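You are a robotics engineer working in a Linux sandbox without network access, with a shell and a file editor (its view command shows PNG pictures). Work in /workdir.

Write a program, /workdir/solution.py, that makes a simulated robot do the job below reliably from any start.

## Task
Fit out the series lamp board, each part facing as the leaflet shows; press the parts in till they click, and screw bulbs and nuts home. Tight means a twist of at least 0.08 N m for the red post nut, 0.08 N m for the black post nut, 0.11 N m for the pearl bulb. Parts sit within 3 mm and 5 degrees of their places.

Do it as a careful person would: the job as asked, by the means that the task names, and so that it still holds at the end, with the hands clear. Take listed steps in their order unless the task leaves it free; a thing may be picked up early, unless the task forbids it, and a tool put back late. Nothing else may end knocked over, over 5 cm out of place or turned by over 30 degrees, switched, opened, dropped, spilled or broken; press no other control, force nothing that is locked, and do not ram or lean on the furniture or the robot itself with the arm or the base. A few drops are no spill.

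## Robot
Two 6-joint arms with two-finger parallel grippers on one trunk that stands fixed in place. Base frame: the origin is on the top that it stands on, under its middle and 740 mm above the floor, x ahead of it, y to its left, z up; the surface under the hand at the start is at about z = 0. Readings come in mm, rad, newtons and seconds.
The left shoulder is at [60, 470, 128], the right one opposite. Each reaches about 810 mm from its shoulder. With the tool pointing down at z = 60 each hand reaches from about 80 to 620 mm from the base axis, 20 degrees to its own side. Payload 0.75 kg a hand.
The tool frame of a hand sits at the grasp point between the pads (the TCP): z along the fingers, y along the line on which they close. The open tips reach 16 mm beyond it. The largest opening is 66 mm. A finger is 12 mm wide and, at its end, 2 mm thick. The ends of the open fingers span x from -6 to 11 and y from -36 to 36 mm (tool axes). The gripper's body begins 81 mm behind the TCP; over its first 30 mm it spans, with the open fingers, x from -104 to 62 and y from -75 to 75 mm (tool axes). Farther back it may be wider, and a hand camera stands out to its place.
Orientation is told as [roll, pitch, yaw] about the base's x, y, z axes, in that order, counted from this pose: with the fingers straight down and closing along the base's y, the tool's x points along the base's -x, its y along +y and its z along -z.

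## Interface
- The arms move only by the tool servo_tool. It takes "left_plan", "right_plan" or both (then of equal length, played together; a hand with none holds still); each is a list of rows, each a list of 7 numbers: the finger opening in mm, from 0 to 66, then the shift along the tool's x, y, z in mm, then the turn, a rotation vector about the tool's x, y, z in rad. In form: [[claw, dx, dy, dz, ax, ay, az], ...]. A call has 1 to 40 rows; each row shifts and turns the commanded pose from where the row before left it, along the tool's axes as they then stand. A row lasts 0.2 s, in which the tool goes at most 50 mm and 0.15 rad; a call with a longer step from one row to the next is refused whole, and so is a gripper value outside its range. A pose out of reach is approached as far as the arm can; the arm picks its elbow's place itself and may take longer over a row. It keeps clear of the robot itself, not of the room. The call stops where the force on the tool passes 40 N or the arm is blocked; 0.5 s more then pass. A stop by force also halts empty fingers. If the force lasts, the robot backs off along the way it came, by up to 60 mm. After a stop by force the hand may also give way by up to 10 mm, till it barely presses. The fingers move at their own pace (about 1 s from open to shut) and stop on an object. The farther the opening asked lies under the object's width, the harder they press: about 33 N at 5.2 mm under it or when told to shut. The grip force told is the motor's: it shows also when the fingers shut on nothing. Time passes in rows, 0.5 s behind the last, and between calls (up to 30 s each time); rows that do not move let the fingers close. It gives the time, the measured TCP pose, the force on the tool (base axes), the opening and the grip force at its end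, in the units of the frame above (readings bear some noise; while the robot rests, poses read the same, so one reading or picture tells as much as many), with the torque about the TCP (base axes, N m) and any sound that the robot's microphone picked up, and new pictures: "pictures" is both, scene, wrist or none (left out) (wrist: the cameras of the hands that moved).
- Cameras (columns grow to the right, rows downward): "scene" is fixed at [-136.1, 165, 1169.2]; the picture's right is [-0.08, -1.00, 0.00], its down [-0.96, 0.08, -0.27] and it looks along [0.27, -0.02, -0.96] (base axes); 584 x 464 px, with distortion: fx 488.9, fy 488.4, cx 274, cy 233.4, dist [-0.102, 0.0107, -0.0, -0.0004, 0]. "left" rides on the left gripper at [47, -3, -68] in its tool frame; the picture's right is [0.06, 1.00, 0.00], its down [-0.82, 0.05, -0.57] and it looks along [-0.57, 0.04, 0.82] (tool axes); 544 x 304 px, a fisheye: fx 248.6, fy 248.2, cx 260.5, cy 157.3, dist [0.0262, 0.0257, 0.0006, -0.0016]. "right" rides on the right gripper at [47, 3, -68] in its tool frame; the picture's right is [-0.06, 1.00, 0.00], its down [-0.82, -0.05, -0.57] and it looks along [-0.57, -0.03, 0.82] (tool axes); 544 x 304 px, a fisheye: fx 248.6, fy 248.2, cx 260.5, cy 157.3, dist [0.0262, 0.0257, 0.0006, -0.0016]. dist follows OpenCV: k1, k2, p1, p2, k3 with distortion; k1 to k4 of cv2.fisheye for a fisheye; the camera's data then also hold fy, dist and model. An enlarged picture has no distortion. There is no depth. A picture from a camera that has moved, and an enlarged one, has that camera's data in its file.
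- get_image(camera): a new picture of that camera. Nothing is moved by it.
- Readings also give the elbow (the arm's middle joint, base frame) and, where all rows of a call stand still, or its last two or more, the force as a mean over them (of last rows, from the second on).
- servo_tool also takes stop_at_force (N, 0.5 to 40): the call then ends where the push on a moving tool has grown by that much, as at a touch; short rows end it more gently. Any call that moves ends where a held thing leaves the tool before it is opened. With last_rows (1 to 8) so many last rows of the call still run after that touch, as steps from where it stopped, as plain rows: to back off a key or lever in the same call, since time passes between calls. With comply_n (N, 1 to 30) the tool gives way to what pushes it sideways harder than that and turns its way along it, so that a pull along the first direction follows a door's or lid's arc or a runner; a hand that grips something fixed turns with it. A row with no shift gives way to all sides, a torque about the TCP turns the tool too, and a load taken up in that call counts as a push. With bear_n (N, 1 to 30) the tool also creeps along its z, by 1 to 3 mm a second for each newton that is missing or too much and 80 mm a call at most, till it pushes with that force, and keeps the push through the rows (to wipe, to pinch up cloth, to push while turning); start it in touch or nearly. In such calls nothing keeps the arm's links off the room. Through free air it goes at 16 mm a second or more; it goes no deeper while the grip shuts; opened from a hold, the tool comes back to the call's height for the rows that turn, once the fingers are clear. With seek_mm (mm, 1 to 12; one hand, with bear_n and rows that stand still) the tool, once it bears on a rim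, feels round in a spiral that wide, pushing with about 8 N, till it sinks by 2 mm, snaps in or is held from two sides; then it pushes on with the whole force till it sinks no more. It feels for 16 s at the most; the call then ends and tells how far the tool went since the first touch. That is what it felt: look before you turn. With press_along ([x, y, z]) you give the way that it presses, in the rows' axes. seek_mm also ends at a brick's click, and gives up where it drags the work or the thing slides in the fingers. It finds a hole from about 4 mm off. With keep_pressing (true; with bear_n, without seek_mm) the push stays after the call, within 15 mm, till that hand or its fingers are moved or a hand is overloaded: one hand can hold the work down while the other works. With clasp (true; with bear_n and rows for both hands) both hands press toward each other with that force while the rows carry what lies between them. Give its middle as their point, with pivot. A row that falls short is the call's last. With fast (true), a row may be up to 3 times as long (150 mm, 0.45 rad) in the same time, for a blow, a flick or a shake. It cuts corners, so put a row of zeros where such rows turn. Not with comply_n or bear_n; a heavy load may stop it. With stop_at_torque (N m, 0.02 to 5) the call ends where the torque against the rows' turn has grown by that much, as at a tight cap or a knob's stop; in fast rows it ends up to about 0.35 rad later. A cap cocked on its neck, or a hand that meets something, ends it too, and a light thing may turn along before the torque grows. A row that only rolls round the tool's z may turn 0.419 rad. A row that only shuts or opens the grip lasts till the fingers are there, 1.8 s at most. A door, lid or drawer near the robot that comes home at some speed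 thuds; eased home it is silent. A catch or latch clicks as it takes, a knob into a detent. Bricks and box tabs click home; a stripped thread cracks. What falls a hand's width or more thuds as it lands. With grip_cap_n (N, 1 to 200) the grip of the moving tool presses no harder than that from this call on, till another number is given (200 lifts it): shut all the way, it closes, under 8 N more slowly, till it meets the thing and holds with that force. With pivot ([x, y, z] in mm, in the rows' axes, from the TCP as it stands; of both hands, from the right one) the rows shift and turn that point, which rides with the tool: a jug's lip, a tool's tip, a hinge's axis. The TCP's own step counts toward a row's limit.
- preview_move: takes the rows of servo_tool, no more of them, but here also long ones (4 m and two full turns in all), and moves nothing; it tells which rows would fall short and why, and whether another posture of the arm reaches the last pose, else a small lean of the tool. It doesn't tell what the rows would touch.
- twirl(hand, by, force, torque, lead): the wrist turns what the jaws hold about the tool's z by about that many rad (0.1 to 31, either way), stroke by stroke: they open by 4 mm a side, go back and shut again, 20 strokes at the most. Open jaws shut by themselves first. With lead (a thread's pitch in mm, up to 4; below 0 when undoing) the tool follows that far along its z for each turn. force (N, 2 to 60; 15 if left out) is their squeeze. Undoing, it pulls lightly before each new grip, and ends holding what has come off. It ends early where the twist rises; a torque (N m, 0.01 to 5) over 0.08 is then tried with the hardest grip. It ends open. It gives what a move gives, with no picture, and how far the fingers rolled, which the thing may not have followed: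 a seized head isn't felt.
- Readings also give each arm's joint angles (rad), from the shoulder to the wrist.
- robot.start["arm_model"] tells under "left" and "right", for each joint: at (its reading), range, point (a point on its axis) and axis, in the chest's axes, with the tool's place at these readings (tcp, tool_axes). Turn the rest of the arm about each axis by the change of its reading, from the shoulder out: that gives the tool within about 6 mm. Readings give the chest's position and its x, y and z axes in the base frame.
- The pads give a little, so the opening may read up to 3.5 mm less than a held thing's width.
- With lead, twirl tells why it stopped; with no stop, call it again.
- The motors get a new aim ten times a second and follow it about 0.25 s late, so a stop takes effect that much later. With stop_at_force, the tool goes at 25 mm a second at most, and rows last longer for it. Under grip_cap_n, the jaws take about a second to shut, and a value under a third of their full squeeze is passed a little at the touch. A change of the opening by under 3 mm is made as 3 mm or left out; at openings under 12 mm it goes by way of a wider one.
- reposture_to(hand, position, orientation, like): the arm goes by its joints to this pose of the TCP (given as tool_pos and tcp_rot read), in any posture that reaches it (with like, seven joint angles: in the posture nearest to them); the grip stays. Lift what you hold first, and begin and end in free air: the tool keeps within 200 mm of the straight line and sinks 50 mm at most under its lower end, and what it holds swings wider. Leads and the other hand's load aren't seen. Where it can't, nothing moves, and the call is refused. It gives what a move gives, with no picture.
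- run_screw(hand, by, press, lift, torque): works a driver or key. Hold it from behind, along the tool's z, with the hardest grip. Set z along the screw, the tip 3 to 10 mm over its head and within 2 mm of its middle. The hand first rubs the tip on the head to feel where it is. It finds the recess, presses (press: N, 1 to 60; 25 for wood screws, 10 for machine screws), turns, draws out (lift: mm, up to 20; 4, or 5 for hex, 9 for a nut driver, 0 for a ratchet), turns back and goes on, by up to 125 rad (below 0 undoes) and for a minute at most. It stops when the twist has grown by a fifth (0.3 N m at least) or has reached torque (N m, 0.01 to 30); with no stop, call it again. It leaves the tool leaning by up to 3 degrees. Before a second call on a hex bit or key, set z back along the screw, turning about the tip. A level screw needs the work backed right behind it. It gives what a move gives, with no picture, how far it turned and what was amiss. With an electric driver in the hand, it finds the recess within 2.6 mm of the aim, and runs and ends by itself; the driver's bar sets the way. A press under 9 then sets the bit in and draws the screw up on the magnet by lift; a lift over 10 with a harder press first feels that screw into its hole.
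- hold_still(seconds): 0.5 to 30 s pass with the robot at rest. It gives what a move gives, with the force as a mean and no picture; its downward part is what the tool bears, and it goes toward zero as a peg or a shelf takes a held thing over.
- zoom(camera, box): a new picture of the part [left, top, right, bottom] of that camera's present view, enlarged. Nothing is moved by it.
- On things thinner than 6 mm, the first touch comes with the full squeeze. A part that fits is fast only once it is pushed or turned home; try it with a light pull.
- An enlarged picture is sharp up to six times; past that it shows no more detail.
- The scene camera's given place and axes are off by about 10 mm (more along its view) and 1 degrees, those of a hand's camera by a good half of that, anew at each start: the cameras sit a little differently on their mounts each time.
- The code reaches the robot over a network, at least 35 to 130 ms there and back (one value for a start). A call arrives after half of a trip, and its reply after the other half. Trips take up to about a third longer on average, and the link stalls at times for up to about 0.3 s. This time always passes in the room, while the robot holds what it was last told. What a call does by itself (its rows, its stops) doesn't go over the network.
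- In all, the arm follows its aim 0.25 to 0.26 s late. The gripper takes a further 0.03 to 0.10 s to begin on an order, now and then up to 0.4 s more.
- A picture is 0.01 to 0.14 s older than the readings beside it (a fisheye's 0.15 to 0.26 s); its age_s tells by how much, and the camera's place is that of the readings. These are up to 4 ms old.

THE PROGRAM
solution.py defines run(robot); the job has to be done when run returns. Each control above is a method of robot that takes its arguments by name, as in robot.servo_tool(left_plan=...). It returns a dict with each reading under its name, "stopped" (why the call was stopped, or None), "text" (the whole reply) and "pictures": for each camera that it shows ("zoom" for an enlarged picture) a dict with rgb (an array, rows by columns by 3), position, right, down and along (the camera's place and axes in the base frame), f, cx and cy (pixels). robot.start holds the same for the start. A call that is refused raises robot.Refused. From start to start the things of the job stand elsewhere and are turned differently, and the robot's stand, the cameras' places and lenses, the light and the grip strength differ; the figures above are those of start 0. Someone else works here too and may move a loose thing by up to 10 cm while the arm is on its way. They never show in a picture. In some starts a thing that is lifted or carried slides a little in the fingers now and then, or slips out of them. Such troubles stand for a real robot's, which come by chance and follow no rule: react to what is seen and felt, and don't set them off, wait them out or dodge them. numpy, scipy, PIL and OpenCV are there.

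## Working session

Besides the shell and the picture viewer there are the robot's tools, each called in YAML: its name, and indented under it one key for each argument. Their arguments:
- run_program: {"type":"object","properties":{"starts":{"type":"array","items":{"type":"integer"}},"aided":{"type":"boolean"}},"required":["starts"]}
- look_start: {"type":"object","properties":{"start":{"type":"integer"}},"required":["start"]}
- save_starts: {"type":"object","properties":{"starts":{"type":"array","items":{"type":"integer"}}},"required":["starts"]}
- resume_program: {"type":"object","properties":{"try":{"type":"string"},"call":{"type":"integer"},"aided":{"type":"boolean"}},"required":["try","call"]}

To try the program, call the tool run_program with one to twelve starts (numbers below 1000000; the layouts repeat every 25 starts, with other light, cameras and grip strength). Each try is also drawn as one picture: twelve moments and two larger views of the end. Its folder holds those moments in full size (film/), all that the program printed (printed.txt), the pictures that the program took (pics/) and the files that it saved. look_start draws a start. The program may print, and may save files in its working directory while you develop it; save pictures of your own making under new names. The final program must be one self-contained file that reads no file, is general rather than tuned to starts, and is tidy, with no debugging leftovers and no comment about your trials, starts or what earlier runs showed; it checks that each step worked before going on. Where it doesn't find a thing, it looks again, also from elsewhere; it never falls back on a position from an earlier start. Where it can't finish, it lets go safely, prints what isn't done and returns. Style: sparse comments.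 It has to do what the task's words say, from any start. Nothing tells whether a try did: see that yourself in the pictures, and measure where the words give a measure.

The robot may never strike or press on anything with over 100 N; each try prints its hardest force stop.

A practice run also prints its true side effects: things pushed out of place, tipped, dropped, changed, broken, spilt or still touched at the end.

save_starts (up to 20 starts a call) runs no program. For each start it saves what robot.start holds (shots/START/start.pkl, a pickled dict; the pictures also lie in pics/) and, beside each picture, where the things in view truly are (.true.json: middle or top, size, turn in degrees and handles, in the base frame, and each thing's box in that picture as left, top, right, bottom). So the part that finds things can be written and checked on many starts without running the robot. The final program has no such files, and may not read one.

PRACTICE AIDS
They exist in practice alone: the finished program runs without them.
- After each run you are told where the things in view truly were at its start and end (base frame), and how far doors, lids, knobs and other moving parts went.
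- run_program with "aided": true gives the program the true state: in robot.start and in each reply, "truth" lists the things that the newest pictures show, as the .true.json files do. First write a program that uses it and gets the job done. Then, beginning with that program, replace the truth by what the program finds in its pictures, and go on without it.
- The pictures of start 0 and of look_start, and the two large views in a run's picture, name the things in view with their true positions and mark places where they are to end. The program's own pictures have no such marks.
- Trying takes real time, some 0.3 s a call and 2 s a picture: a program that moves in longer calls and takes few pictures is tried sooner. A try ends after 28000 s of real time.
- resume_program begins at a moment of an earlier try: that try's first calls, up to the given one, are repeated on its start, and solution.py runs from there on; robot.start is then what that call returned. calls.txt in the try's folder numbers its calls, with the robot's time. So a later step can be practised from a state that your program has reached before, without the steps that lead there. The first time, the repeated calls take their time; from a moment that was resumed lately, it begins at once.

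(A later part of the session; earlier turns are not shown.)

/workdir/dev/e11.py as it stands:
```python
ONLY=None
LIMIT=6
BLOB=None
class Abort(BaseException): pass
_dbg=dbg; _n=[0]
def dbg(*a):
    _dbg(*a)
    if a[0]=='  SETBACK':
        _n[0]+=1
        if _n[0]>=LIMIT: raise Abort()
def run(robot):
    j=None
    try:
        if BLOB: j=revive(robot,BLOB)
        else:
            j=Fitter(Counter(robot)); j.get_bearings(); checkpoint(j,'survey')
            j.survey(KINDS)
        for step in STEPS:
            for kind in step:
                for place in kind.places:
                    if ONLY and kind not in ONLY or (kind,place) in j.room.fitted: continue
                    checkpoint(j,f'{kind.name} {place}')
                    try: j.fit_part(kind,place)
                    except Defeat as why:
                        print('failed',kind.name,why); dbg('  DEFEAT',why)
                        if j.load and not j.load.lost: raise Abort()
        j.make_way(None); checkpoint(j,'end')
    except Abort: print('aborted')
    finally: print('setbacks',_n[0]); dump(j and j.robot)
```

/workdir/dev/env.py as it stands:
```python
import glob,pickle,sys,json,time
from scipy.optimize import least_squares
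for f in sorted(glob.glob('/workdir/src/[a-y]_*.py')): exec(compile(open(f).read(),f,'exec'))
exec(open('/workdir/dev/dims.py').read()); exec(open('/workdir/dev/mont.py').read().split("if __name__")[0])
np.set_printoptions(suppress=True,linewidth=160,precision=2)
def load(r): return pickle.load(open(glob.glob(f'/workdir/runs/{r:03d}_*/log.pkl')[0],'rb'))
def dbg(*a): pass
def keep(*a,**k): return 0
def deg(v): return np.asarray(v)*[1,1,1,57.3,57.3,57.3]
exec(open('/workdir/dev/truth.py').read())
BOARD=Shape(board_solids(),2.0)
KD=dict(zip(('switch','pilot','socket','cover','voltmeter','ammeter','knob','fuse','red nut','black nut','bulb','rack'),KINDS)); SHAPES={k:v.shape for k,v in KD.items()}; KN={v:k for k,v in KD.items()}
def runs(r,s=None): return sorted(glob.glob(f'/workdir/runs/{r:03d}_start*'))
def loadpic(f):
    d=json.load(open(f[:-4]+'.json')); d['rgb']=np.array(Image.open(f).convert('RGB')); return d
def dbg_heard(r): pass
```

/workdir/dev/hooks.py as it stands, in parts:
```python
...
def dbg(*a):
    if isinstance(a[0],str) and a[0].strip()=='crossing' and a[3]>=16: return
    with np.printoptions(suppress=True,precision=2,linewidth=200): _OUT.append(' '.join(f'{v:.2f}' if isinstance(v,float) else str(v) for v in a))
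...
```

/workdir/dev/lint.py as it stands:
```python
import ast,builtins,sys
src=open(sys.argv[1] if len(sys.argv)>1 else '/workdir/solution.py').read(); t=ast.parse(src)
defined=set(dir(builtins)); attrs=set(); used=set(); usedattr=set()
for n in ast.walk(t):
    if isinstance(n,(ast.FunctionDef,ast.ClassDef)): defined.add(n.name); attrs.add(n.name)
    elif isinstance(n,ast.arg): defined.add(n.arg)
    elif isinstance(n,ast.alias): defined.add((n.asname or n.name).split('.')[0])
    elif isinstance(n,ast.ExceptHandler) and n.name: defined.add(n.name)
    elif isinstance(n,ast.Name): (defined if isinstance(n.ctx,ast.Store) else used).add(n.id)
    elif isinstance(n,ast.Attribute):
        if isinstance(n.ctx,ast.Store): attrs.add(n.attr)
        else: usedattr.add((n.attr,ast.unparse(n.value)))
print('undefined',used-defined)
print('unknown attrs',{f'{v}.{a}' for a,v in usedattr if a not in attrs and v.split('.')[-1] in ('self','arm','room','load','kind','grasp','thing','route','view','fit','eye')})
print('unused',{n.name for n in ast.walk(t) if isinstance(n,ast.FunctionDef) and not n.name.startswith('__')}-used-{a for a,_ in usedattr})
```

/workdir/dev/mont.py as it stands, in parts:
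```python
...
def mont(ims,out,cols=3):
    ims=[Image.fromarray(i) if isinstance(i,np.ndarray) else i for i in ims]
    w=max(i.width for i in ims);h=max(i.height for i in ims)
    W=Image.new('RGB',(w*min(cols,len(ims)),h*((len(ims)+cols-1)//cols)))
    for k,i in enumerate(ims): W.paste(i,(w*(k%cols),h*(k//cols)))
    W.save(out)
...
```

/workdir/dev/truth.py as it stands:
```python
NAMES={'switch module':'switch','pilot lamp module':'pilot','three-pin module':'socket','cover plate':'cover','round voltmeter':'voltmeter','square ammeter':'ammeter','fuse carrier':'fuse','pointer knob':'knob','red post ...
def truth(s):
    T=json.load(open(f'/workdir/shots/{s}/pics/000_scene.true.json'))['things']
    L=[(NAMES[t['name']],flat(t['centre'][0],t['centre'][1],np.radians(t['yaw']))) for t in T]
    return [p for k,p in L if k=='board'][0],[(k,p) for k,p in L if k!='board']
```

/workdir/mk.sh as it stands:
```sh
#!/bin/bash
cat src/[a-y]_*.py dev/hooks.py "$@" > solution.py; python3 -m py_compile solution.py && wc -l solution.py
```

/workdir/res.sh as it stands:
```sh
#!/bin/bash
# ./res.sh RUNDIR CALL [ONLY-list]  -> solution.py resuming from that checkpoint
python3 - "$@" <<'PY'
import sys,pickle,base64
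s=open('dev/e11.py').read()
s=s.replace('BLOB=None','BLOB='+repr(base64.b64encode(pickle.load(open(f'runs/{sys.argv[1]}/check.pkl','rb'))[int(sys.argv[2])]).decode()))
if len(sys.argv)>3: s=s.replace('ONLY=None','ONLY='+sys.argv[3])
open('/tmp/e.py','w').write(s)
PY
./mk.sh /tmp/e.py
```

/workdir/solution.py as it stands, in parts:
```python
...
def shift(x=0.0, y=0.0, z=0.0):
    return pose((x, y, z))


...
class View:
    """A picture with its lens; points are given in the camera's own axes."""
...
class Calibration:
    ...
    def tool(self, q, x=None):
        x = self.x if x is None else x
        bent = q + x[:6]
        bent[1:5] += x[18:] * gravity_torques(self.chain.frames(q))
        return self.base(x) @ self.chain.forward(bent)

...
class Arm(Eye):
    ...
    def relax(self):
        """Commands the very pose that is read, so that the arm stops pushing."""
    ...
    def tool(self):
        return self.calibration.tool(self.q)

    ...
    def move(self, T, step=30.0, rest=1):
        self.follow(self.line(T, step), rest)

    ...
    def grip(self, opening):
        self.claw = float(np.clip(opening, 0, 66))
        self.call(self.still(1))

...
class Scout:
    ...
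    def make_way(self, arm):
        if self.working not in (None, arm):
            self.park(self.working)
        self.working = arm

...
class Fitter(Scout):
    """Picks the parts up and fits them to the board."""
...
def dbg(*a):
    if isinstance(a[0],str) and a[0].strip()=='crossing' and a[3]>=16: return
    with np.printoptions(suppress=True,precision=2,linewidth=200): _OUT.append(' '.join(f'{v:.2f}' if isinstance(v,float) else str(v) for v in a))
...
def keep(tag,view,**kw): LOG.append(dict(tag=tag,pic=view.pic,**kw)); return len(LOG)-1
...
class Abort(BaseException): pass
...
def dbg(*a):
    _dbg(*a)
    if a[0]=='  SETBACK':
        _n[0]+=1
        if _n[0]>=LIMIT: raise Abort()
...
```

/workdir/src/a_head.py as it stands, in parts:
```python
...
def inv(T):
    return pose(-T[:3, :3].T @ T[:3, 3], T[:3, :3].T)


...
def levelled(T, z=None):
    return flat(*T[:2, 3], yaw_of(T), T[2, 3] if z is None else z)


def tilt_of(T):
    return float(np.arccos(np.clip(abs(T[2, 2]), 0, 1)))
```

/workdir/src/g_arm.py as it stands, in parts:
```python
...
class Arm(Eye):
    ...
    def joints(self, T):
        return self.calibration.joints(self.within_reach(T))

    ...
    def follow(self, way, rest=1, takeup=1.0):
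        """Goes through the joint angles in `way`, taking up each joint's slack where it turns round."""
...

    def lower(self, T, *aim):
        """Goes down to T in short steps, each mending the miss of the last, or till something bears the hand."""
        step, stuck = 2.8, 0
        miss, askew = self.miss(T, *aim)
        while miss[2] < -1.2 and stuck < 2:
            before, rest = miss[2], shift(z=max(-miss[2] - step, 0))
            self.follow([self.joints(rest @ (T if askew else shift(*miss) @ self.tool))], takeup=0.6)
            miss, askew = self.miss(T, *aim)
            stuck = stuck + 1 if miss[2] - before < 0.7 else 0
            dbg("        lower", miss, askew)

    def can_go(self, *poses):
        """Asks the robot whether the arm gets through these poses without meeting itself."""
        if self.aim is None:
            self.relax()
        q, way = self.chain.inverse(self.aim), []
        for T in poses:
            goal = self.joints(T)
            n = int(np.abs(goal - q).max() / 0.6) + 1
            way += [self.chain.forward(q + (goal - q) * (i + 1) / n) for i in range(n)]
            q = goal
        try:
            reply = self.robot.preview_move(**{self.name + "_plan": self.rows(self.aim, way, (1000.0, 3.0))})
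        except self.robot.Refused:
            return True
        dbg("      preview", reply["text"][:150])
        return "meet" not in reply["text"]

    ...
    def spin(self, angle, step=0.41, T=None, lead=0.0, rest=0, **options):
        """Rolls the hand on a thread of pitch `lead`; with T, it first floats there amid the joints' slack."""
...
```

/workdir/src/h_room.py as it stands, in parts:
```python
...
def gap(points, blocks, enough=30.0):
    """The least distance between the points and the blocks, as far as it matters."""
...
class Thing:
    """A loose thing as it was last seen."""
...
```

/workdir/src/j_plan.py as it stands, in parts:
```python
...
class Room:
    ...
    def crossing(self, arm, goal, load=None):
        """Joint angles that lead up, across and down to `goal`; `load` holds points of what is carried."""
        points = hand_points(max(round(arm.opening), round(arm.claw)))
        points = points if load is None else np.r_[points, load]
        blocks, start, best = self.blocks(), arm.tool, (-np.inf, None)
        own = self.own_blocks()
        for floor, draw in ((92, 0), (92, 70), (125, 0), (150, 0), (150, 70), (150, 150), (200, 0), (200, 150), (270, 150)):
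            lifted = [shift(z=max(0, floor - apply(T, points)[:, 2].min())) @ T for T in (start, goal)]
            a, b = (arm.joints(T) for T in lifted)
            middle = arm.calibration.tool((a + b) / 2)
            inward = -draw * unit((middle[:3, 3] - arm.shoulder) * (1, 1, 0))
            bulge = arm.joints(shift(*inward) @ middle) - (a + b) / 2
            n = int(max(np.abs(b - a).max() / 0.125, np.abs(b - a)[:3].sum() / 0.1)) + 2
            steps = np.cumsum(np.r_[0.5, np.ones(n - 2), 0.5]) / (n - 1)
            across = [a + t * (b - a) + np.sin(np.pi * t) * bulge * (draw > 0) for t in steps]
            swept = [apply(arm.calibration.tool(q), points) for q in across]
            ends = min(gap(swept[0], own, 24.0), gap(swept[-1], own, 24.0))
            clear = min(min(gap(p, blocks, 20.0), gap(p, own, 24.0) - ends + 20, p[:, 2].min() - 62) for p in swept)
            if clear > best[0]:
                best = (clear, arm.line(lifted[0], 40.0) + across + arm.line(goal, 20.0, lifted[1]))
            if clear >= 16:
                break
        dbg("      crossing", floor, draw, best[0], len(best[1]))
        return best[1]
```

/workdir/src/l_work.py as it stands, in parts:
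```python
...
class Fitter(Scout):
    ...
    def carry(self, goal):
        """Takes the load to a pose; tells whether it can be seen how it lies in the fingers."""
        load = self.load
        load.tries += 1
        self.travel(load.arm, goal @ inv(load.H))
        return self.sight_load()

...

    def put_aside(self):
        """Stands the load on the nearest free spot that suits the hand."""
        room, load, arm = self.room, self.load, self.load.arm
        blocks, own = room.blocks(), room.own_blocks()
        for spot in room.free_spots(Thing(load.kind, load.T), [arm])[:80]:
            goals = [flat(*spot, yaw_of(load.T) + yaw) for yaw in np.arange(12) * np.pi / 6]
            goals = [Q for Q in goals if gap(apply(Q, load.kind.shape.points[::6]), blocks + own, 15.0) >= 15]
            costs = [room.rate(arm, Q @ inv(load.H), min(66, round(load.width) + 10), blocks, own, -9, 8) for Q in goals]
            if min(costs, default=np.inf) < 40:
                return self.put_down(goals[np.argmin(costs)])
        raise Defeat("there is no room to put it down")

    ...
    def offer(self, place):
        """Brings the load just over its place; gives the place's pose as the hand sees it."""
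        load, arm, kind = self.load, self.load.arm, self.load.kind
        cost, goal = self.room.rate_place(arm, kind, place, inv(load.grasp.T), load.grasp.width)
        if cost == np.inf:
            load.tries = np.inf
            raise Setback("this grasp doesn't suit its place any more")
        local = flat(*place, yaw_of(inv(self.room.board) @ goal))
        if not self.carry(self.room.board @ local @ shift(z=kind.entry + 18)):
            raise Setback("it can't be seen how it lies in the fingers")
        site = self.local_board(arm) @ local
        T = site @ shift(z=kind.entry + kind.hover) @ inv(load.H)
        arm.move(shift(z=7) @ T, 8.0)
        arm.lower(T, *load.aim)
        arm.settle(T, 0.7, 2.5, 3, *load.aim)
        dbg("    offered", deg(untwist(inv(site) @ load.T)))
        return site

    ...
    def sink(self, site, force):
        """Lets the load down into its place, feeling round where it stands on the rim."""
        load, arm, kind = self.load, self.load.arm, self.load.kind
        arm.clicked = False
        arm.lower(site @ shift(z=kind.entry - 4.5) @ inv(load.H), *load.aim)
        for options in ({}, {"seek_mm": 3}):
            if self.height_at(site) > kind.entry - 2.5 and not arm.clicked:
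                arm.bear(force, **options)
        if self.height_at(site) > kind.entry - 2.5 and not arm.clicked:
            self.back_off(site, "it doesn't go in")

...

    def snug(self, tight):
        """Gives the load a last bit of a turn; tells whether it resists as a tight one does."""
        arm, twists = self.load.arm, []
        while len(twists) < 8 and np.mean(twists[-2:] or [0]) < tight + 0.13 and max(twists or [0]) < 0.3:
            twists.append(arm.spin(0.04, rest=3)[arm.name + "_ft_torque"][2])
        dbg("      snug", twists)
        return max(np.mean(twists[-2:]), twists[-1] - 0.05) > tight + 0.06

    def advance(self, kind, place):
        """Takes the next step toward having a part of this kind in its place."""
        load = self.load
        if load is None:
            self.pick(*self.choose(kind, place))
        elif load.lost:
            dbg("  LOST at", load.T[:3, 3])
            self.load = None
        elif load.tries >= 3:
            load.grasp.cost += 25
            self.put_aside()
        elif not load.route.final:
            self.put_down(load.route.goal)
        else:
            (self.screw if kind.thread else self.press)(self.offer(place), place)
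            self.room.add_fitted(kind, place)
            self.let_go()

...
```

View /workdir/runs/023_start4/film.png

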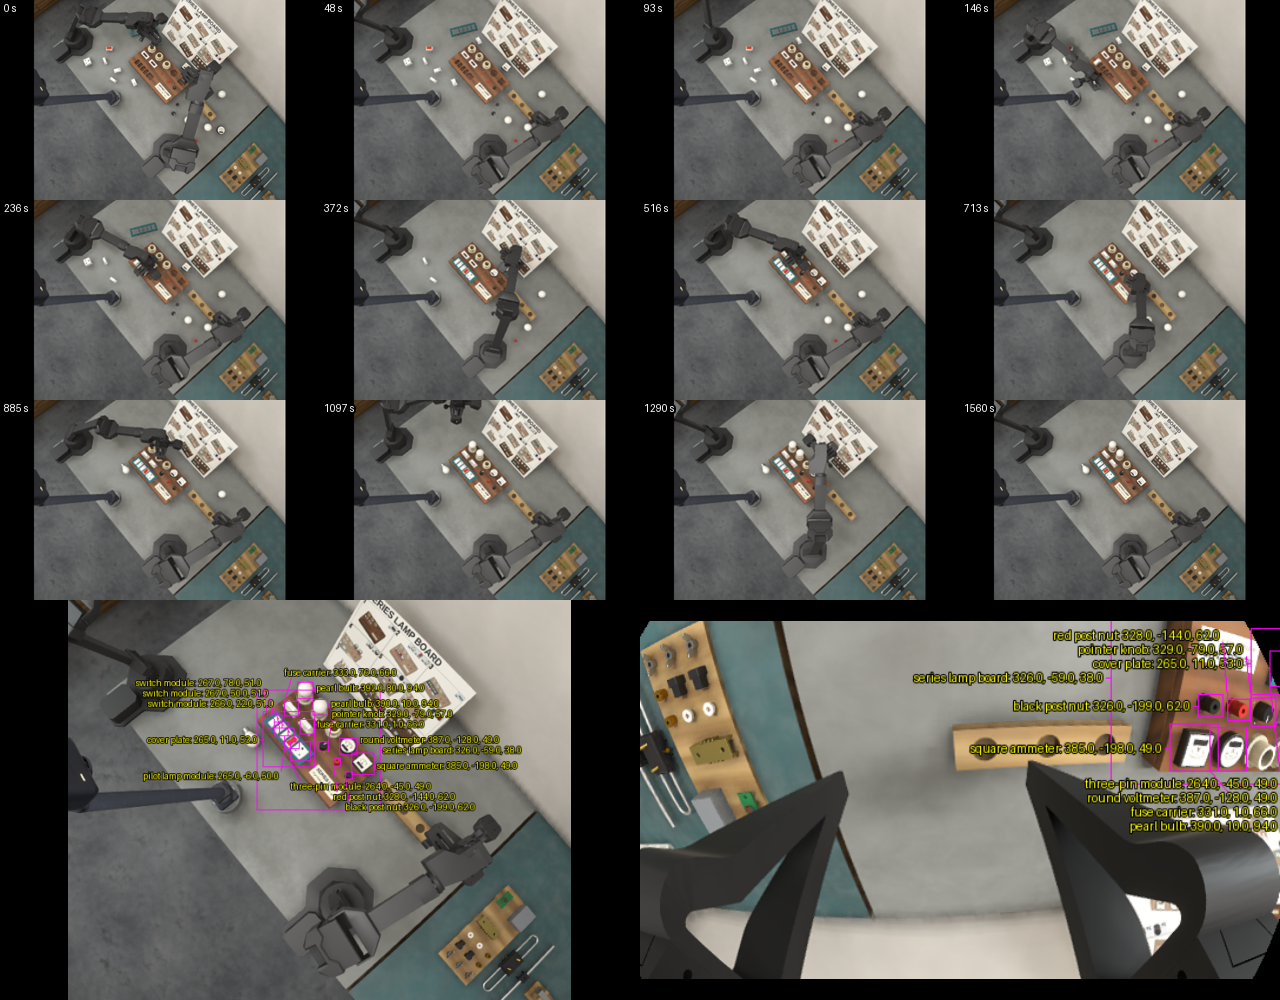

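```bash
cd /workdir; for s in 4 5; do echo START $s; grep -e "^==" -e SETBACK -e DEFEAT -e HALT -e REGRIP -e LOST -e route -e snug runs/023_start$s/dbg.txt | cut -c1-130; done
```

```text
START 4
== survey call 27 clock 73.00
== switch module (-135, -62) call 41 clock 101.50
  route left final 1.94 lean 0 w 40 d 4.00 at [126.32 131.47] -113.75
== switch module (-107, -62) call 67 clock 138.30
  route left final 5.49 lean 0 w 40 d 4.00 at [159.92   1.09] 164.99
== switch module (-79, -62) call 91 clock 168.30
  route left final 6.82 lean 0 w 40 d 4.00 at [461.27 122.13] 170.56
== pilot lamp module (-51, -62) call 115 clock 202.60
  route left final 3.54 lean 0 w 40 d 4.00 at [174.52 285.75] -130.20
      REGRIP 38.80
== three-pin module (-12, -62) call 150 clock 251.40
  route left final 6.96 lean 0 w 40 d 4.00 at [  8.73 306.68] -103.74
== cover plate (-68, -62) call 171 clock 287.00
  route left final 6.78 lean 0 w 58 d 3 at [437.74 253.41] 156.89
== voltmeter (68, 63) call 197 clock 324.40
  route right final 4.79 lean 0 w 50.40 d 4.50 at [ 387.23 -574.02] -44.74
== ammeter (138, 63) call 223 clock 363.40
  route right final 7.67 lean 0 w 48 d 4.00 at [ 477.98 -133.2 ] -81.97
      REGRIP 47.00
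== knob (20, 4) call 250 clock 400.40
  route right final 3.86 lean 0 w 26 d 4 at [ 226.11 -307.47] 170.42
== fuse carrier (-135, 4) call 274 clock 434.80
  route left final 1.83 lean 0 w 14 d 4.00 at [101.6  237.26] 73.86
== fuse carrier (-60, 4) call 304 clock 492.50
  route left final 4.55 lean 0 w 14 d 4.00 at [66.09 99.81] 105.52
== red nut (85, 4) call 330 clock 536.70
  route right final 16.55 lean 0 w 16.80 d 5 at [ 223.23 -521.68] 140.94
      snug [0.14, 0.16, 0.28]
== black nut (140, 4) call 387 clock 649.60
  route right final 1.37 lean 0 w 16.80 d 5 at [ 279.95 -280.41] 49.74
      snug [0.15, 0.15, 0.23, 0.17, 0.26]
== bulb (-70, 63) call 448 clock 759.10
  route right [140.  40.] 34.42 lean 0 w 44 d 14 at [ 325.95 -500.19] 94.52
  route left final 33.95 lean 0 w 44 d 14 at [141.34  40.53] 179.92
  SETBACK it isn't where it was
  route right [120. -60.] 34.29 lean 0 w 44 d 14 at [ 262.42 -392.63] 139.36
  route left final 34.00 lean 0 w 44 d 14 at [119.81 -56.46] -150.40
      snug [0.27]
== bulb (-140, 63) call 536 clock 932.10
  route right [140. -60.] 0.51 lean 0 w 44 d 14 at [ 524.81 -406.  ] 137.78
  route left final 0.35 lean 0 w 44 d 14 at [140.14 -58.91] -150.34
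      snug [0.2, 0.25, 0.21, 0.36]
== bulb (0, 63) call 605 clock 1058.00
  DEFEAT it is nowhere to be seen
== end call 762 clock 1560.20
START 5
== survey call 27 clock 71.80
== switch module (-135, -62) call 35 clock 77.10
  route left final 1.48 lean 0 w 40 d 4.00 at [235.32 197.55] -79.60
== switch module (-107, -62) call 57 clock 117.50
  route left final 2.17 lean 0 w 40 d 4.00 at [124.49 140.97] -128.51
== switch module (-79, -62) call 81 clock 146.20
  route left final 25.25 lean 0 w 40 d 4.00 at [495.8   99.07] 117.30
== pilot lamp module (-51, -62) call 104 clock 178.70
  route left final 13.03 lean 0.20 w 40 d 4.00 at [151.97 353.97] 112.15
== three-pin module (-12, -62) call 129 clock 214.80
  route left final 4.56 lean 0 w 40 d 4.00 at [547.84 292.67] -123.59
== cover plate (-68, -62) call 153 clock 244.70
  route left final 2.55 lean 0 w 58 d 3 at [417.76 277.62] -86.03
  SETBACK it doesn't go in
  SETBACK it doesn't go in
== voltmeter (68, 63) call 209 clock 312.30
  route right final 5.81 lean 0 w 50.40 d 4.50 at [ 486.44 -305.62] 11.29
== ammeter (138, 63) call 235 clock 350.90
  route right final 3.54 lean 0 w 48 d 4.00 at [ 313.49 -353.31] -31.03
== knob (20, 4) call 259 clock 382.30
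  route right final 6.33 lean 0 w 26 d 4 at [ 108.21 -248.26] 142.95
== fuse carrier (-135, 4) call 285 clock 417.30
  route left final 1.72 lean 0 w 14 d 4.00 at [145.29   8.93] 96.91
== fuse carrier (-60, 4) call 312 clock 469.30
  route left final 3.60 lean 0 w 36 d 4.00 at [244.4  240.03] 7.67
== red nut (85, 4) call 334 clock 498.60
  route right final 39.43 lean 0 w 16.80 d 5 at [  74.64 -307.74] 124.67
      snug [0.25]
== black nut (140, 4) call 398 clock 620.10
  route right final 0.52 lean 0 w 16.80 d 5 at [ 307.78 -283.81] 169.20
      snug [0.11, 0.03, 0.05, 0.05, -0.04, 0.08, 0.13, 0.16]
== bulb (-70, 63) call 460 clock 731.50
  route right [160.  60.] 21.31 lean 0 w 44 d 14 at [ 309.51 -447.69] 167.90
  route left final 21.20 lean 0 w 44 d 14 at [159.78  60.78] -119.58
      snug [0.26]
== bulb (-140, 63) call 526 clock 849.10
  route right [140.  60.] 0.45 lean 0 w 44 d 14 at [ 581.11 -362.96] 124.31
  route left final 0.10 lean 0 w 44 d 14 at [140.18  60.92] -150.03
      snug [0.54]
== bulb (0, 63) call 592 clock 966.00
  route right final 0.32 lean 0 w 44 d 14 at [ 492.44 -201.24] 124.31
      snug [0.46]
== end call 635 clock 1049.30
```

```bash
cd /workdir && sed -n '/== bulb (-70, 63)/,/== bulb (-140/p' runs/023_start4/dbg.txt | grep -v -e "seen " -e lacking | uniq | cut -c1-165 | head -60; grep -n "down" runs/023_start[45]/dbg.txt | cut -c1-150
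```

```text
== bulb (-70, 63) call 448 clock 759.10
  route right [140.  40.] 34.42 lean 0 w 44 d 14 at [ 325.95 -500.19] 94.52
    part 90 0.84 0.84 [ 0.08 -0.75  1.98 -0.4  -0.51 -0.  ]
    near 92 0.88 [-0.81 -0.29 -0.07 -0.73  0.38 -0.  ]
      settled 2 [-0.05  0.74  0.5 ]
    grip 39.50 44 33.20
    held 93 0.64 0.64 [ 0.06  0.01  0.63 -0.07 -0.65  0.  ]
        lower [ -1.32   0.92 -10.02] False
        lower [ -1.24   0.83 -10.01] False
        lower [-1.34 -0.53 -9.99] False
    down [141.34  40.53   1.99] 0.34
  route left final 33.95 lean 0 w 44 d 14 at [141.34  40.53] 179.92
    part 94 0.00 0.00 [ -7.7  -13.75   0.15   0.02  -0.01   0.  ]
  SETBACK it isn't where it was
  route right [120. -60.] 34.29 lean 0 w 44 d 14 at [ 262.42 -392.63] 139.36
    part 97 0.79 0.79 [-0.67  0.23  1.24 -0.14  0.49 -0.  ]
    near 99 0.87 [ 0.3  -0.69 -0.25 -0.49  0.43 -0.  ]
      settled 0 [ 0.01  0.6  -0.29]
    grip 40.20 44 32.80
    held 100 0.59 0.59 [-0.56 -0.14  0.08 -0.15 -1.02  0.  ]
        lower [ -0.98   0.66 -10.19] False
        lower [-0.68  0.42 -9.39] False
        lower [-0.39 -1.05 -9.37] False
        lower [ 0.19 -3.54 -9.44] False
    down [119.81 -56.46   1.44] 0.91
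      preview every row is in reach
  route left final 34.00 lean 0 w 44 d 14 at [119.81 -56.46] -150.40
    part 101 0.72 0.72 [ 0.25  5.3   2.2   0.46 -0.23  0.  ]
    near 103 0.90 [-0.18 -0.2  -0.21  0.37 -0.11 -0.  ]
      settled 3 [-0.71 -0.47  2.38]
    grip 39.50 44 32.20
    held 104 0.61 0.61 [ 0.63 -0.11  0.54  0.28 -0.39  0.  ]
    board 105 0.71 728 [ 2.43 -0.08  0.23 -0.21  0.1  -0.48]
        lower [ -1.55   1.16 -11.51] True
        lower [-0.36  1.83 -7.22] True
        lower [ 0.51  0.72 -3.56] False
        lower [ 0.46 -1.51  7.69] False
      settled 3 [ 0.12 -0.52  3.13]
    offered [-0.05  0.33 75.87  1.08 -0.5  -0.08]
        lower [ -0.19   1.07 -11.65] True
        lower [-0.76  0.54 -9.15] True
        lower [ 0.75  0.61 -3.9 ] False
        lower [-0.1   0.46 -1.6 ] False
        lower [-0.43  0.19 -1.3 ] False
        lower [ 0.   -0.86  2.  ] False
      at [-0.66 -0.1  69.5   0.46 -0.35 -0.08]
      bear 5 [11.0, -18.5, 9.7] clock: 893.0
      at [-0.18  0.   65.56  0.99 -0.71 -0.14]
      turned 2.97 left 12.74 [ 0.51 -0.29  0.09] 39.20 clock: 896.5
      back [0.67 0.51 0.56]
      settled 0 [0.67 0.51 0.56]
      shut 41.00 [ 0.08  0.5  -2.74]
      turned 5.68 left 7.06 [-0.68 -0.05 -2.88] 40.80 clock: 906.4
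      back [-0.75 -0.07 -2.18]
      settled 0 [-0.75 -0.07 -2.18]
      shut 40.80 [-0.27  0.54 -2.18]
      turned 5.55 left 1.51 [-0.99 -0.05 -2.06] 40.80 clock: 916.0
      back [ 0.11 -0.52 -1.68]
      settled 0 [ 0.11 -0.52 -1.68]
      shut 40.00 [ 0.22 -0.61 -2.58]
runs/023_start4/dbg.txt:415:    down [141.34  40.53   1.99] 0.34
runs/023_start4/dbg.txt:430:    down [119.81 -56.46   1.44] 0.91
runs/023_start4/dbg.txt:480:    down [140.14 -58.91   1.57] 0.27
runs/023_start5/dbg.txt:447:    down [159.78  60.78   0.55] 0.62
runs/023_start5/dbg.txt:495:    down [140.18  60.92   0.55] 0.82
```

```bash
cd /workdir && sed -n '/== cover/,/== voltm/p' runs/023_start5/dbg.txt | grep -v -e "seen " -e lacking | uniq | cut -c1-165; sed -n '/== black nut/,/== bulb/p' runs/023_start5/dbg.txt | grep -v -e "seen " -e lacking -e "  lower" | uniq | cut -c1-165 | tail -32
```

```text
== cover plate (-68, -62) call 153 clock 244.70
  route left final 2.55 lean 0 w 58 d 3 at [417.76 277.62] -86.03
    part 43 0.76 0.76 [ 0.27 -0.27 -1.17 -0.16  0.29  0.06]
    near 45 0.54 [ 1.01  0.75  0.68 -0.07  0.08 -0.09]
      settled 2 [-0.6   0.19  0.03]
    grip 56.70 58 32.80
    held 46 0.53 0.53 [0.93 0.16 0.87 0.08 0.06 0.18]
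    board 47 0.68 761 [ 0.92  0.25  0.48 -0.27 -0.11 -0.1 ]
        lower [-1.67  1.23 -5.88] True
        lower [-0.19 -0.87 -1.54] True
        lower [-1.05  0.92 -1.16] False
      settled 3 [ 1.21 -0.05  0.8 ]
    offered [ 0.05 -1.21 66.19  0.03  0.19 -0.01]
        lower [ 0.37 -0.14 -9.96] False
        lower [-1.17  1.09 -9.71] False
      at [ 1.    1.21 66.21  0.04 -0.27 -0.02]
      bear 8 [-1.1, 3.0, 7.3] clock: 275.5
      at [ 1.66  1.52 58.2   0.15 -0.38 -0.06]
      bear 24 [-0.5, 1.9, 28.2] clock: 277.7
    held 48 0.50 0.50 [ 0.04  0.01 -0.28  0.31  1.23  0.11]
      at [ 3.19  2.48 58.61  0.25 -0.14 -0.06]
  SETBACK it doesn't go in
    held 49 0.52 0.52 [-0.04  0.01  0.01  0.09  0.04 -0.02]
    board 50 0.70 873 [ 0.88  0.16  0.44 -0.23 -0.03 -0.1 ]
        lower [-0.45 -0.83 -3.13] False
        lower [-0.05 -1.07 -0.29] False
      settled 3 [-0.29  0.1   0.77]
    offered [ 0.07  0.3  66.23  0.27  0.3   0.1 ]
        lower [ 1.81 -0.44 -7.53] False
        lower [ 0.38  0.53 -7.47] True
        lower [-0.37  0.1  -7.2 ] True
      at [ 0.07  0.35 63.7   0.05 -0.4   0.05]
      bear 8 [0.2, -1.5, 11.9] clock: 293.1
      at [ 2.58  1.52 58.3   0.35 -1.02  0.01]
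      bear 24 [-2.0, 6.6, 28.5] clock: 295.3
    held 51 0.49 0.49 [-0.01  0.01  0.02  0.13  1.46  0.01]
      at [ 3.5   2.4  58.71  0.55 -0.25  0.03]
  SETBACK it doesn't go in
    held 52 0.51 0.51 [ 0.   -0.01  0.01 -0.01 -0.02 -0.03]
    board 53 0.70 895 [ 0.75  0.15  0.46 -0.31  0.02 -0.09]
        lower [ 0.37 -0.46 -3.75] False
        lower [ 0.18 -0.17 -1.55] False
        lower [-0.25 -0.09  0.76] False
      settled 0 [-0.25 -0.09  0.76]
    offered [-0.11  0.25 66.25 -0.09 -0.15 -0.1 ]
        lower [ 0.09 -0.95 -5.57] False
        lower [-0.19 -0.16 -2.76] False
        lower [-0.19 -0.01 -0.28] False
      at [-0.03  0.19 56.78 -0.1   0.07 -0.02]
      HEARD snap 309.20
      bear 24 [-3.0, 7.9, 28.7] clock: 309.2 | heard: snap
      at [-0.47 -0.41 47.34  0.06 -0.33 -0.19]
== voltmeter (68, 63) call 209 clock 312.30
      turned 2.66 left 35.04 [-0.   -0.3  -0.23] 14.80 clock: 645.3
      back [-0.05  0.13  5.  ]
      settled 2 [ 0.65 -0.02 -1.08]
      shut 15.30 [ 0.02  0.39 -1.28]
      turned 5.68 left 29.36 [-0.28  0.07 -1.33] 15.10 clock: 656.5
      back [-0.48  0.12 -1.32]
      settled 0 [-0.48  0.12 -1.32]
      shut 15.60 [-0.27 -0.11 -1.33]
      turned 5.67 left 23.69 [-0.18  0.07 -1.24] 15.60 clock: 666.3
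      back [-0.23 -0.15 -1.04]
      settled 0 [-0.23 -0.15 -1.04]
      shut 15.90 [-0.23 -0.15 -1.04]
      turned 5.67 left 18.02 [-0.18  0.06 -1.14] 15.90 clock: 675.5
      back [ 0.19  0.05 -0.84]
      settled 0 [ 0.19  0.05 -0.84]
      shut 15.60 [-0.02  0.15 -0.84]
      turned 5.68 left 12.34 [-0.18  0.15 -0.94] 15.60 clock: 684.9
      back [-0.46 -0.41 -0.56]
      settled 0 [-0.46 -0.41 -0.56]
      shut 14.80 [-0.57 -0.29 -0.55]
      turned 5.66 left 6.68 [-0.29 -0.15 -0.76] 14.80 clock: 695.0
      back [-0.38 -0.54 -0.45]
      settled 0 [-0.38 -0.54 -0.45]
      shut 15.30 [-0.6  -0.11 -0.34]
      turned 5.16 left 1.51 [-0.09 -0.56 -0.18] 14.80 clock: 704.6
      turned 0.53 left 0.98 [-0.39 -0.56 -0.15] 14.80 clock: 706.6
      back [ 0.13 -0.14  0.96]
      settled 0 [ 0.13 -0.14  0.96]
      shut 15.60 [0.02 0.19 0.87]
      turned 0.92 left 0.06 [ 0.21 -0.07  1.01] 15.60 clock: 716.2 | stopped in row 12 (right hand): the torque grew by the amount asked; the commanded pose is now t
      snug [0.11, 0.03, 0.05, 0.05, -0.04, 0.08, 0.13, 0.16]
== bulb (-70, 63) call 460 clock 731.50
```

```bash
cd /workdir && cat dev/mont.py && python3 - <<'EOF'
exec(open('dev/env.py').read())
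L=pickle.load(open('runs/023_start4/log.pkl','rb'))
ims=[cv2.resize(L[i]['pic']['rgb'],(420,420)) for i in (93,94,95)]
print([(L[i]['tag'],L[i]['cam'][:3,3]) for i in (93,94,95,96)])
mont(ims,'pics/m.png',3)
EOF
grep -n "" runs/023_start4/calls.txt | sed -n '450,470p' | cut -c1-170
```

```text
import sys,pickle,numpy as np
from PIL import Image
def mont(ims,out,cols=3):
    ims=[Image.fromarray(i) if isinstance(i,np.ndarray) else i for i in ims]
    w=max(i.width for i in ims);h=max(i.height for i in ims)
    W=Image.new('RGB',(w*min(cols,len(ims)),h*((len(ims)+cols-1)//cols)))
    for k,i in enumerate(ims): W.paste(i,(w*(k%cols),h*(k//cols)))
    W.save(out)
if __name__=='__main__':
    L=pickle.load(open(sys.argv[1],'rb'))
    idx=eval(sys.argv[2])
    mont([L[i]['pic']['rgb'] for i in idx],'/workdir/pics/m.png',int(sys.argv[3]) if len(sys.argv)>3 else 3)
[('held', array([128.66, -12.2 , 148.51])), ('part', array([115.32,  91.34, 213.93])), ('scan', array([115.32,  91.34, 213.93])), ('scan', array([152.41, 146.66, 398.73]))]
450:450 766.3 s zoom
451:451 767.9 s servo_tool
452:452 767.9 s zoom
453:453 769.6 s servo_tool
454:454 770.5 s servo_tool
455:455 771.5 s servo_tool
456:456 773.2 s servo_tool
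457:457 782.0 s servo_tool
458:458 783.7 s servo_tool
459:459 783.8 s zoom
460:460 785.1 s servo_tool
461:461 786.1 s servo_tool
462:462 787.0 s servo_tool
463:463 788.0 s servo_tool
464:464 788.8 s reposture_to
465:465 790.2 s servo_tool
466:466 791.4 s servo_tool
467:467 799.5 s servo_tool
468:468 806.8 s servo_tool
469:469 806.8 s zoom
470:470 811.4 s servo_tool
```

View /workdir/pics/m.png

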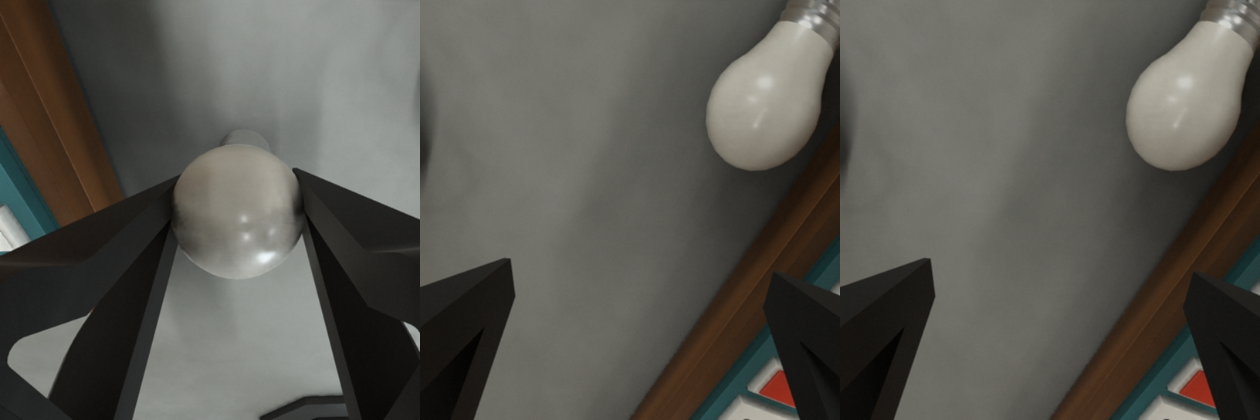

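```bash
cd /workdir && cat > dev/e15.py <<'EOF'
def tb(j,eye,tag):
    r=j.robot.get_image(camera=eye.name); tr=r.get('truth'); tr=tr['things'] if isinstance(tr,dict) else tr
    n=keep('peek',View(r['pictures'][eye.name]))
    a=j.arms[1]
    dbg('   PEEK',tag,n,a.tool[:3,3],a.opening,a.reply['right_force'],[(x['centre'],x.get('tilt')) for x in tr if 'bulb' in x['name']])
def let_go(self):
    arm = self.load.arm
    tb(self,arm,'lowered')
    arm.relax(); tb(self,arm,'relaxed')
    arm.grip(self.load.width + 10); tb(self,arm,'open')
    self.load = None
    arm.move(shift(z=30) @ arm.tool, 15.0); tb(self,arm,'lifted')
    self.make_way(None); tb(self,self.scene,'parked')
    raise Abort()
Fitter.let_go=let_go
EOF
./res.sh 023_start4 448 >/dev/null && cat dev/e15.py >> solution.py
```

```text
(no output)
```

resume_program:
  try: "023_start4"
  call: 448
  aided: true

```text
start 4: the program ran to its end; ended at 802 s after 26 calls; force stops 0; side effects: none; picture: runs/024_start4/film.png
truly, at the start (base frame, mm): series lamp board middle [325.0, -60.0, 38.0], turned -90.0 degrees; switch module middle [474.0, 112.0, 14.0], turned 169.0 degrees; switch module middle [168.0, -4.0, 14.0], turned 164.0 degrees; switch module middle [137.0, 126.0, 14.0], turned -115.0 degrees; pilot lamp module middle [189.0, 279.0, 13.0], turned -131.0 degrees; three-pin module middle [24.0, 301.0, 12.0], turned -105.0 degrees; cover plate middle [453.0, 244.0, 5.0], turned 156.0 degrees; round voltmeter middle [379.0, -581.0, 13.0], turned -46.0 degrees; square ammeter middle [485.0, -144.0, 13.0], turned -83.0 degrees; fuse carrier middle [77.0, 95.0, 15.0], turned 104.0 degrees; fuse carrier middle [115.0, 230.0, 15.0], turned 73.0 degrees; pointer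 knob middle [227.0, -313.0, 9.0], turned 166.0 degrees; red post nut middle [220.0, -528.0, 9.0], turned -61.0 degrees; black post nut middle [282.0, -288.0, 9.0], turned -163.0 degrees; pearl bulb middle [261.0, -399.0, 38.0], turned 53.0 degrees; pearl bulb middle [527.0, -419.0, 38.0], turned -34.0 degrees
truly, at the end (base frame, mm): series lamp board middle [323.0, -61.0, 38.0], turned -91.0 degrees; switch module middle [263.0, 18.0, 51.0], turned -91.0 degrees; switch module middle [263.0, 47.0, 51.0], turned -91.0 degrees; switch module middle [263.0, 75.0, 51.0], turned -91.0 degrees; pilot lamp module middle [262.0, -9.0, 50.0], turned -91.0 degrees; three-pin module middle [262.0, -48.0, 49.0], turned -91.0 degrees; cover plate middle [262.0, 8.0, 53.0], turned -91.0 degrees; round voltmeter middle [386.0, -130.0, 49.0], turned -90.0 degrees; square ammeter middle [385.0, -200.0, 49.0], turned -91.0 degrees; fuse carrier middle [328.0, -1.0, 66.0], turned 89.0 degrees; fuse carrier middle [329.0, 74.0, 66.0], turned 90.0 degrees; pointer knob middle [327.0, -81.0, 57.0], turned -92.0 degrees; red post nut middle [327.0, -146.0, 62.0], turned 91.0 degrees; black post nut middle [326.0, -201.0, 62.0], turned 159.0 degrees; pearl bulb middle [261.0, -399.0, 38.0], turned 53.0 degrees; pearl bulb middle [527.0, -419.0, 38.0], turned -34.0 degrees
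aborted
setbacks 0
real 1022 in calls 64
```

```bash
cd /workdir; grep -v -e "seen " -e lacking runs/024_start4/dbg.txt | cut -c1-220
```

```text
== bulb (-70, 63) call 448 clock 0
  route right [140.  40.] 34.42 lean 0 w 44 d 14 at [ 325.95 -500.19] 94.52
    part 0 0.85 0.85 [-0.43 -0.71  2.07 -0.33 -0.11 -0.  ]
    near 2 0.90 [-0.45 -0.39 -0.28 -0.73  0.45  0.  ]
      settled 3 [-1.15  0.05 -1.43]
    grip 40.20 44 33.00
    held 3 0.65 0.65 [ 0.23 -0.28  1.15  0.09 -0.64 -0.  ]
        lower [ -1.78  -1.34 -14.46] False
        lower [-0.61  0.16 -9.95] False
        lower [-0.42 -0.41 -9.83] False
        lower [-0.41 -1.4  -9.8 ] False
    down [140.41  41.4    1.8 ] 0.76
   PEEK lowered 4 [140.03  42.33  58.9 ] 40.20 [2.1, 9.9, 14.2] [([261.0, -399.0, 38.0], 0), ([527.0, -419.0, 38.0], 0)]
   PEEK relaxed 5 [140.02  42.53  58.89] 40.20 [-1.1, -1.6, 9.0] [([261.0, -399.0, 38.0], 0), ([527.0, -419.0, 38.0], 0)]
   PEEK open 6 [140.53  42.44  58.98] 50.20 [1.4, 4.5, 1.4] [([261.0, -399.0, 38.0], 0), ([527.0, -419.0, 38.0], 0)]
   PEEK lifted 7 [140.15  40.    86.76] 50.20 [-0.2, -1.1, -6.4] [([261.0, -399.0, 38.0], 0), ([527.0, -419.0, 38.0], 0)]
   PEEK parked 8 [ 317.71 -497.86  256.04] 50.20 [8.8, -0.2, 4.0] [([261.0, -399.0, 38.0], 0), ([527.0, -419.0, 38.0], 0)]
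```

```bash
cd /workdir && python3 - <<'EOF'
exec(open('dev/env.py').read())
L=pickle.load(open('runs/024_start4/log.pkl','rb'))
ims=[L[i]['pic']['rgb'] for i in (4,6,7)]+[cv2.resize(L[8]['pic']['rgb'][120:360,150:580],(544,304))]
mont(ims,'pics/m.png',2)
EOF
```

```text
(no output)
```

View /workdir/pics/m.png

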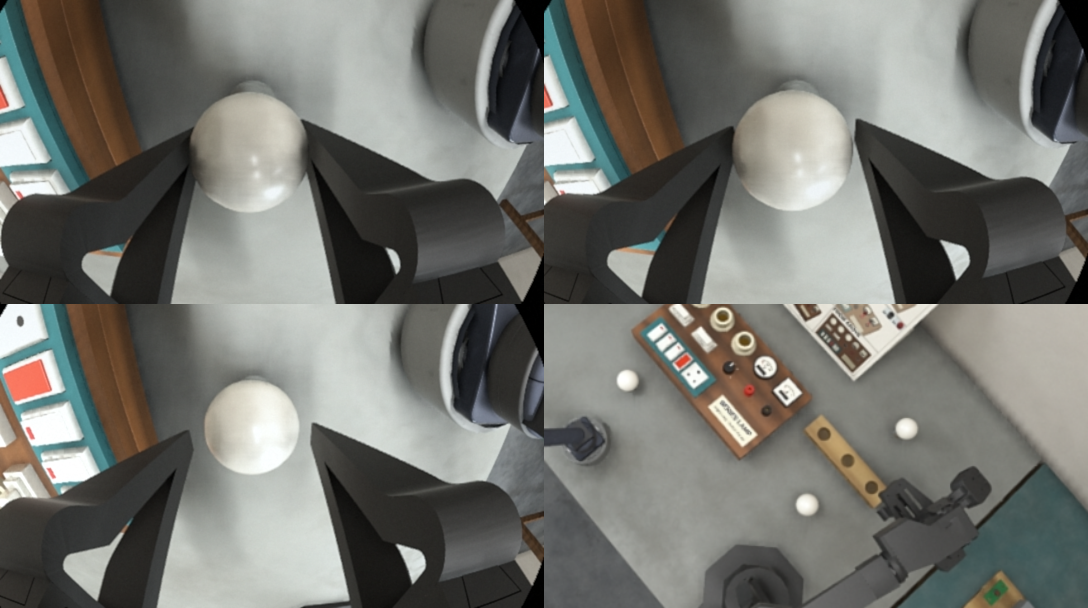

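```bash
cd /workdir && cat > dev/sub.py <<'EOF'
def sub(f,a,b,n=1):
    f=f if '/' in f else __import__('glob').glob(f'/workdir/src/{f}_*.py')[0]
    s=open(f).read(); assert s.count(a)>=1,(f,a); assert n!=1 or s.count(a)==1,('many',a); open(f,'w').write(s.replace(a,b))
def between_(f,a,b,new):
    "replace from the start of a up to (not including) b"
    f=f if '/' in f else __import__('glob').glob(f'/workdir/src/{f}_*.py')[0]
    s=open(f).read(); i=s.index(a); k=s.index(b,i+1) if b else len(s); open(f,'w').write(s[:i]+new+s[k:])
EOF
python3 - <<'EOF'
exec(open('dev/sub.py').read())
between_('g','    def lower(','    def can_go','''    def lower(self, T, beyond, *aim):
        """Goes down to T in short steps, each mending the miss of the last, and on `beyond` unless it is borne."""
        step, stuck, T = 2.8, 0, shift(z=-beyond) @ T
        miss, askew = self.miss(T, *aim)
        while miss[2] < -1.2 and stuck < (2 if miss[2] > -beyond - 2.5 else 5):
            before, rest = miss[2], shift(z=max(-miss[2] - step, 0))
            self.follow([self.joints(rest @ (T if askew else shift(*miss) @ self.tool))], takeup=0.6)
            miss, askew = self.miss(T, *aim)
            stuck = stuck + 1 if miss[2] - before < 0.7 else 0
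            dbg("        lower", miss, askew)

''')
sub('l','arm.lower(T, *load.aim)','arm.lower(T, 0, *load.aim)')
sub('l','arm.lower(site @ shift(z=kind.entry - 4.5) @ inv(load.H), *load.aim)','arm.lower(site @ shift(z=kind.entry) @ inv(load.H), 4.5, *load.aim)')
between_('l','    def let_go(','    def put_aside','''    def let_go(self, play=10.0):
        arm = self.load.arm
        arm.relax()
        arm.grip(self.load.width + play)
        self.load = None
        arm.move(shift(z=40) @ arm.tool, 15.0)

    def put_down(self, goal):
        load, arm = self.load, self.load.arm
        self.carry(shift(z=25) @ goal)
        arm.move(shift(z=9) @ goal @ inv(load.H), 8.0)
        arm.lower(shift(z=1) @ goal @ inv(load.H), 9, load.H[:3, 3])
        dbg("    down", load.T[:3, 3], tilt_of(load.T) * 57.3)
        self.room.things.append(Thing(load.kind, levelled(load.T, 0.0)))
        dbg_look(arm)
        self.let_go(24)
        dbg_look(arm)

''')
between_('l','    def snug(','    def advance','''    def snug(self, tight):
        """Gives the load a last bit of a turn; tells whether it resists as a tight one does."""
        arm, twists = self.load.arm, [0.0, 0.0]
        while len(twists) < 20 and arm.roll < 2.97:
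            twists.append(arm.spin(0.03, rest=2)[arm.name + "_ft_torque"][2])
            dbg("      snug", twists[-1])
            if np.mean(twists[-2:]) > tight + 0.14 or twists[-1] > 0.32:
                return True
        return np.mean(twists[-5:]) > tight + 0.08

''')
sub('j','((92, 0), (92, 70), (125, 0),','((100, 0), (100, 70), (125, 0),')
sub('j','min(gap(p, blocks, 20.0), gap(p, own, 24.0) - ends + 20, p[:, 2].min() - 62)','min(gap(p, blocks, 24.0), gap(p, own, 24.0) - ends + 24, p[:, 2].min() - 58)')
sub('j','if clear >= 16:','if clear >= 20:')
sub('dev/hooks.py',"a[3]>=16","a[3]>=20")
open('dev/hooks.py','a').write('''def dbg_look(eye):
    dbg('        look',keep('look',View(eye.robot.get_image(camera=eye.name)['pictures'][eye.name]),cam=eye.camera))
''')
sub('l','''            dbg("  LOST at", load.T[:3, 3])
''','''            dbg("  LOST at", load.T[:3, 3], self.robot.n)
            dbg_look(load.arm)
            dbg_look(self.scene)
''')
EOF
cat > dev/sum.sh <<'EOF'
#!/bin/bash
# dev/sum.sh RUNNO : one-screen digest of each try
for d in /workdir/runs/$1_start*; do echo "## $(basename $d) $(tail -1 $d/dbg.txt | cut -c1-50)"
awk '/^==/{p=$0; sub(/clock.*/,"",p)} /SETBACK|DEFEAT|HALT|REGRIP|LOST|anew|crossing|refused|thud|crack/{print substr(p,4) ":" substr($0,1,130)} /snug/{s=s " " $2} /^==/{if(s!="")t=t " |" s; s=""} END{print "snug" t}' $d/dbg.txt | tr -s ' ' | uniq; done
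EOF
chmod +x dev/sum.sh; dev/sum.sh 023 | cut -c1-150 | head -20; ./mk.sh dev/e11.py; python3 dev/lint.py
```

```text
## 023_start4 == end call 762 clock 1560.20
pilot lamp module (-51, -62) call 115 : REGRIP 38.80
ammeter (138, 63) call 223 : REGRIP 47.00
bulb (-70, 63) call 448 : SETBACK it isn't where it was
bulb (0, 63) call 605 : DEFEAT it is nowhere to be seen
snug | [0.14, | [0.15, | [0.27] | [0.2,
## 023_start5 == end call 635 clock 1049.30
cover plate (-68, -62) call 153 : SETBACK it doesn't go in
snug | [0.25] | [0.11, | [0.26] | [0.54] | [0.46]
2063 solution.py
undefined set()
unknown attrs {'self.PRIOR'}
unused {'run', 'wrap'}
```

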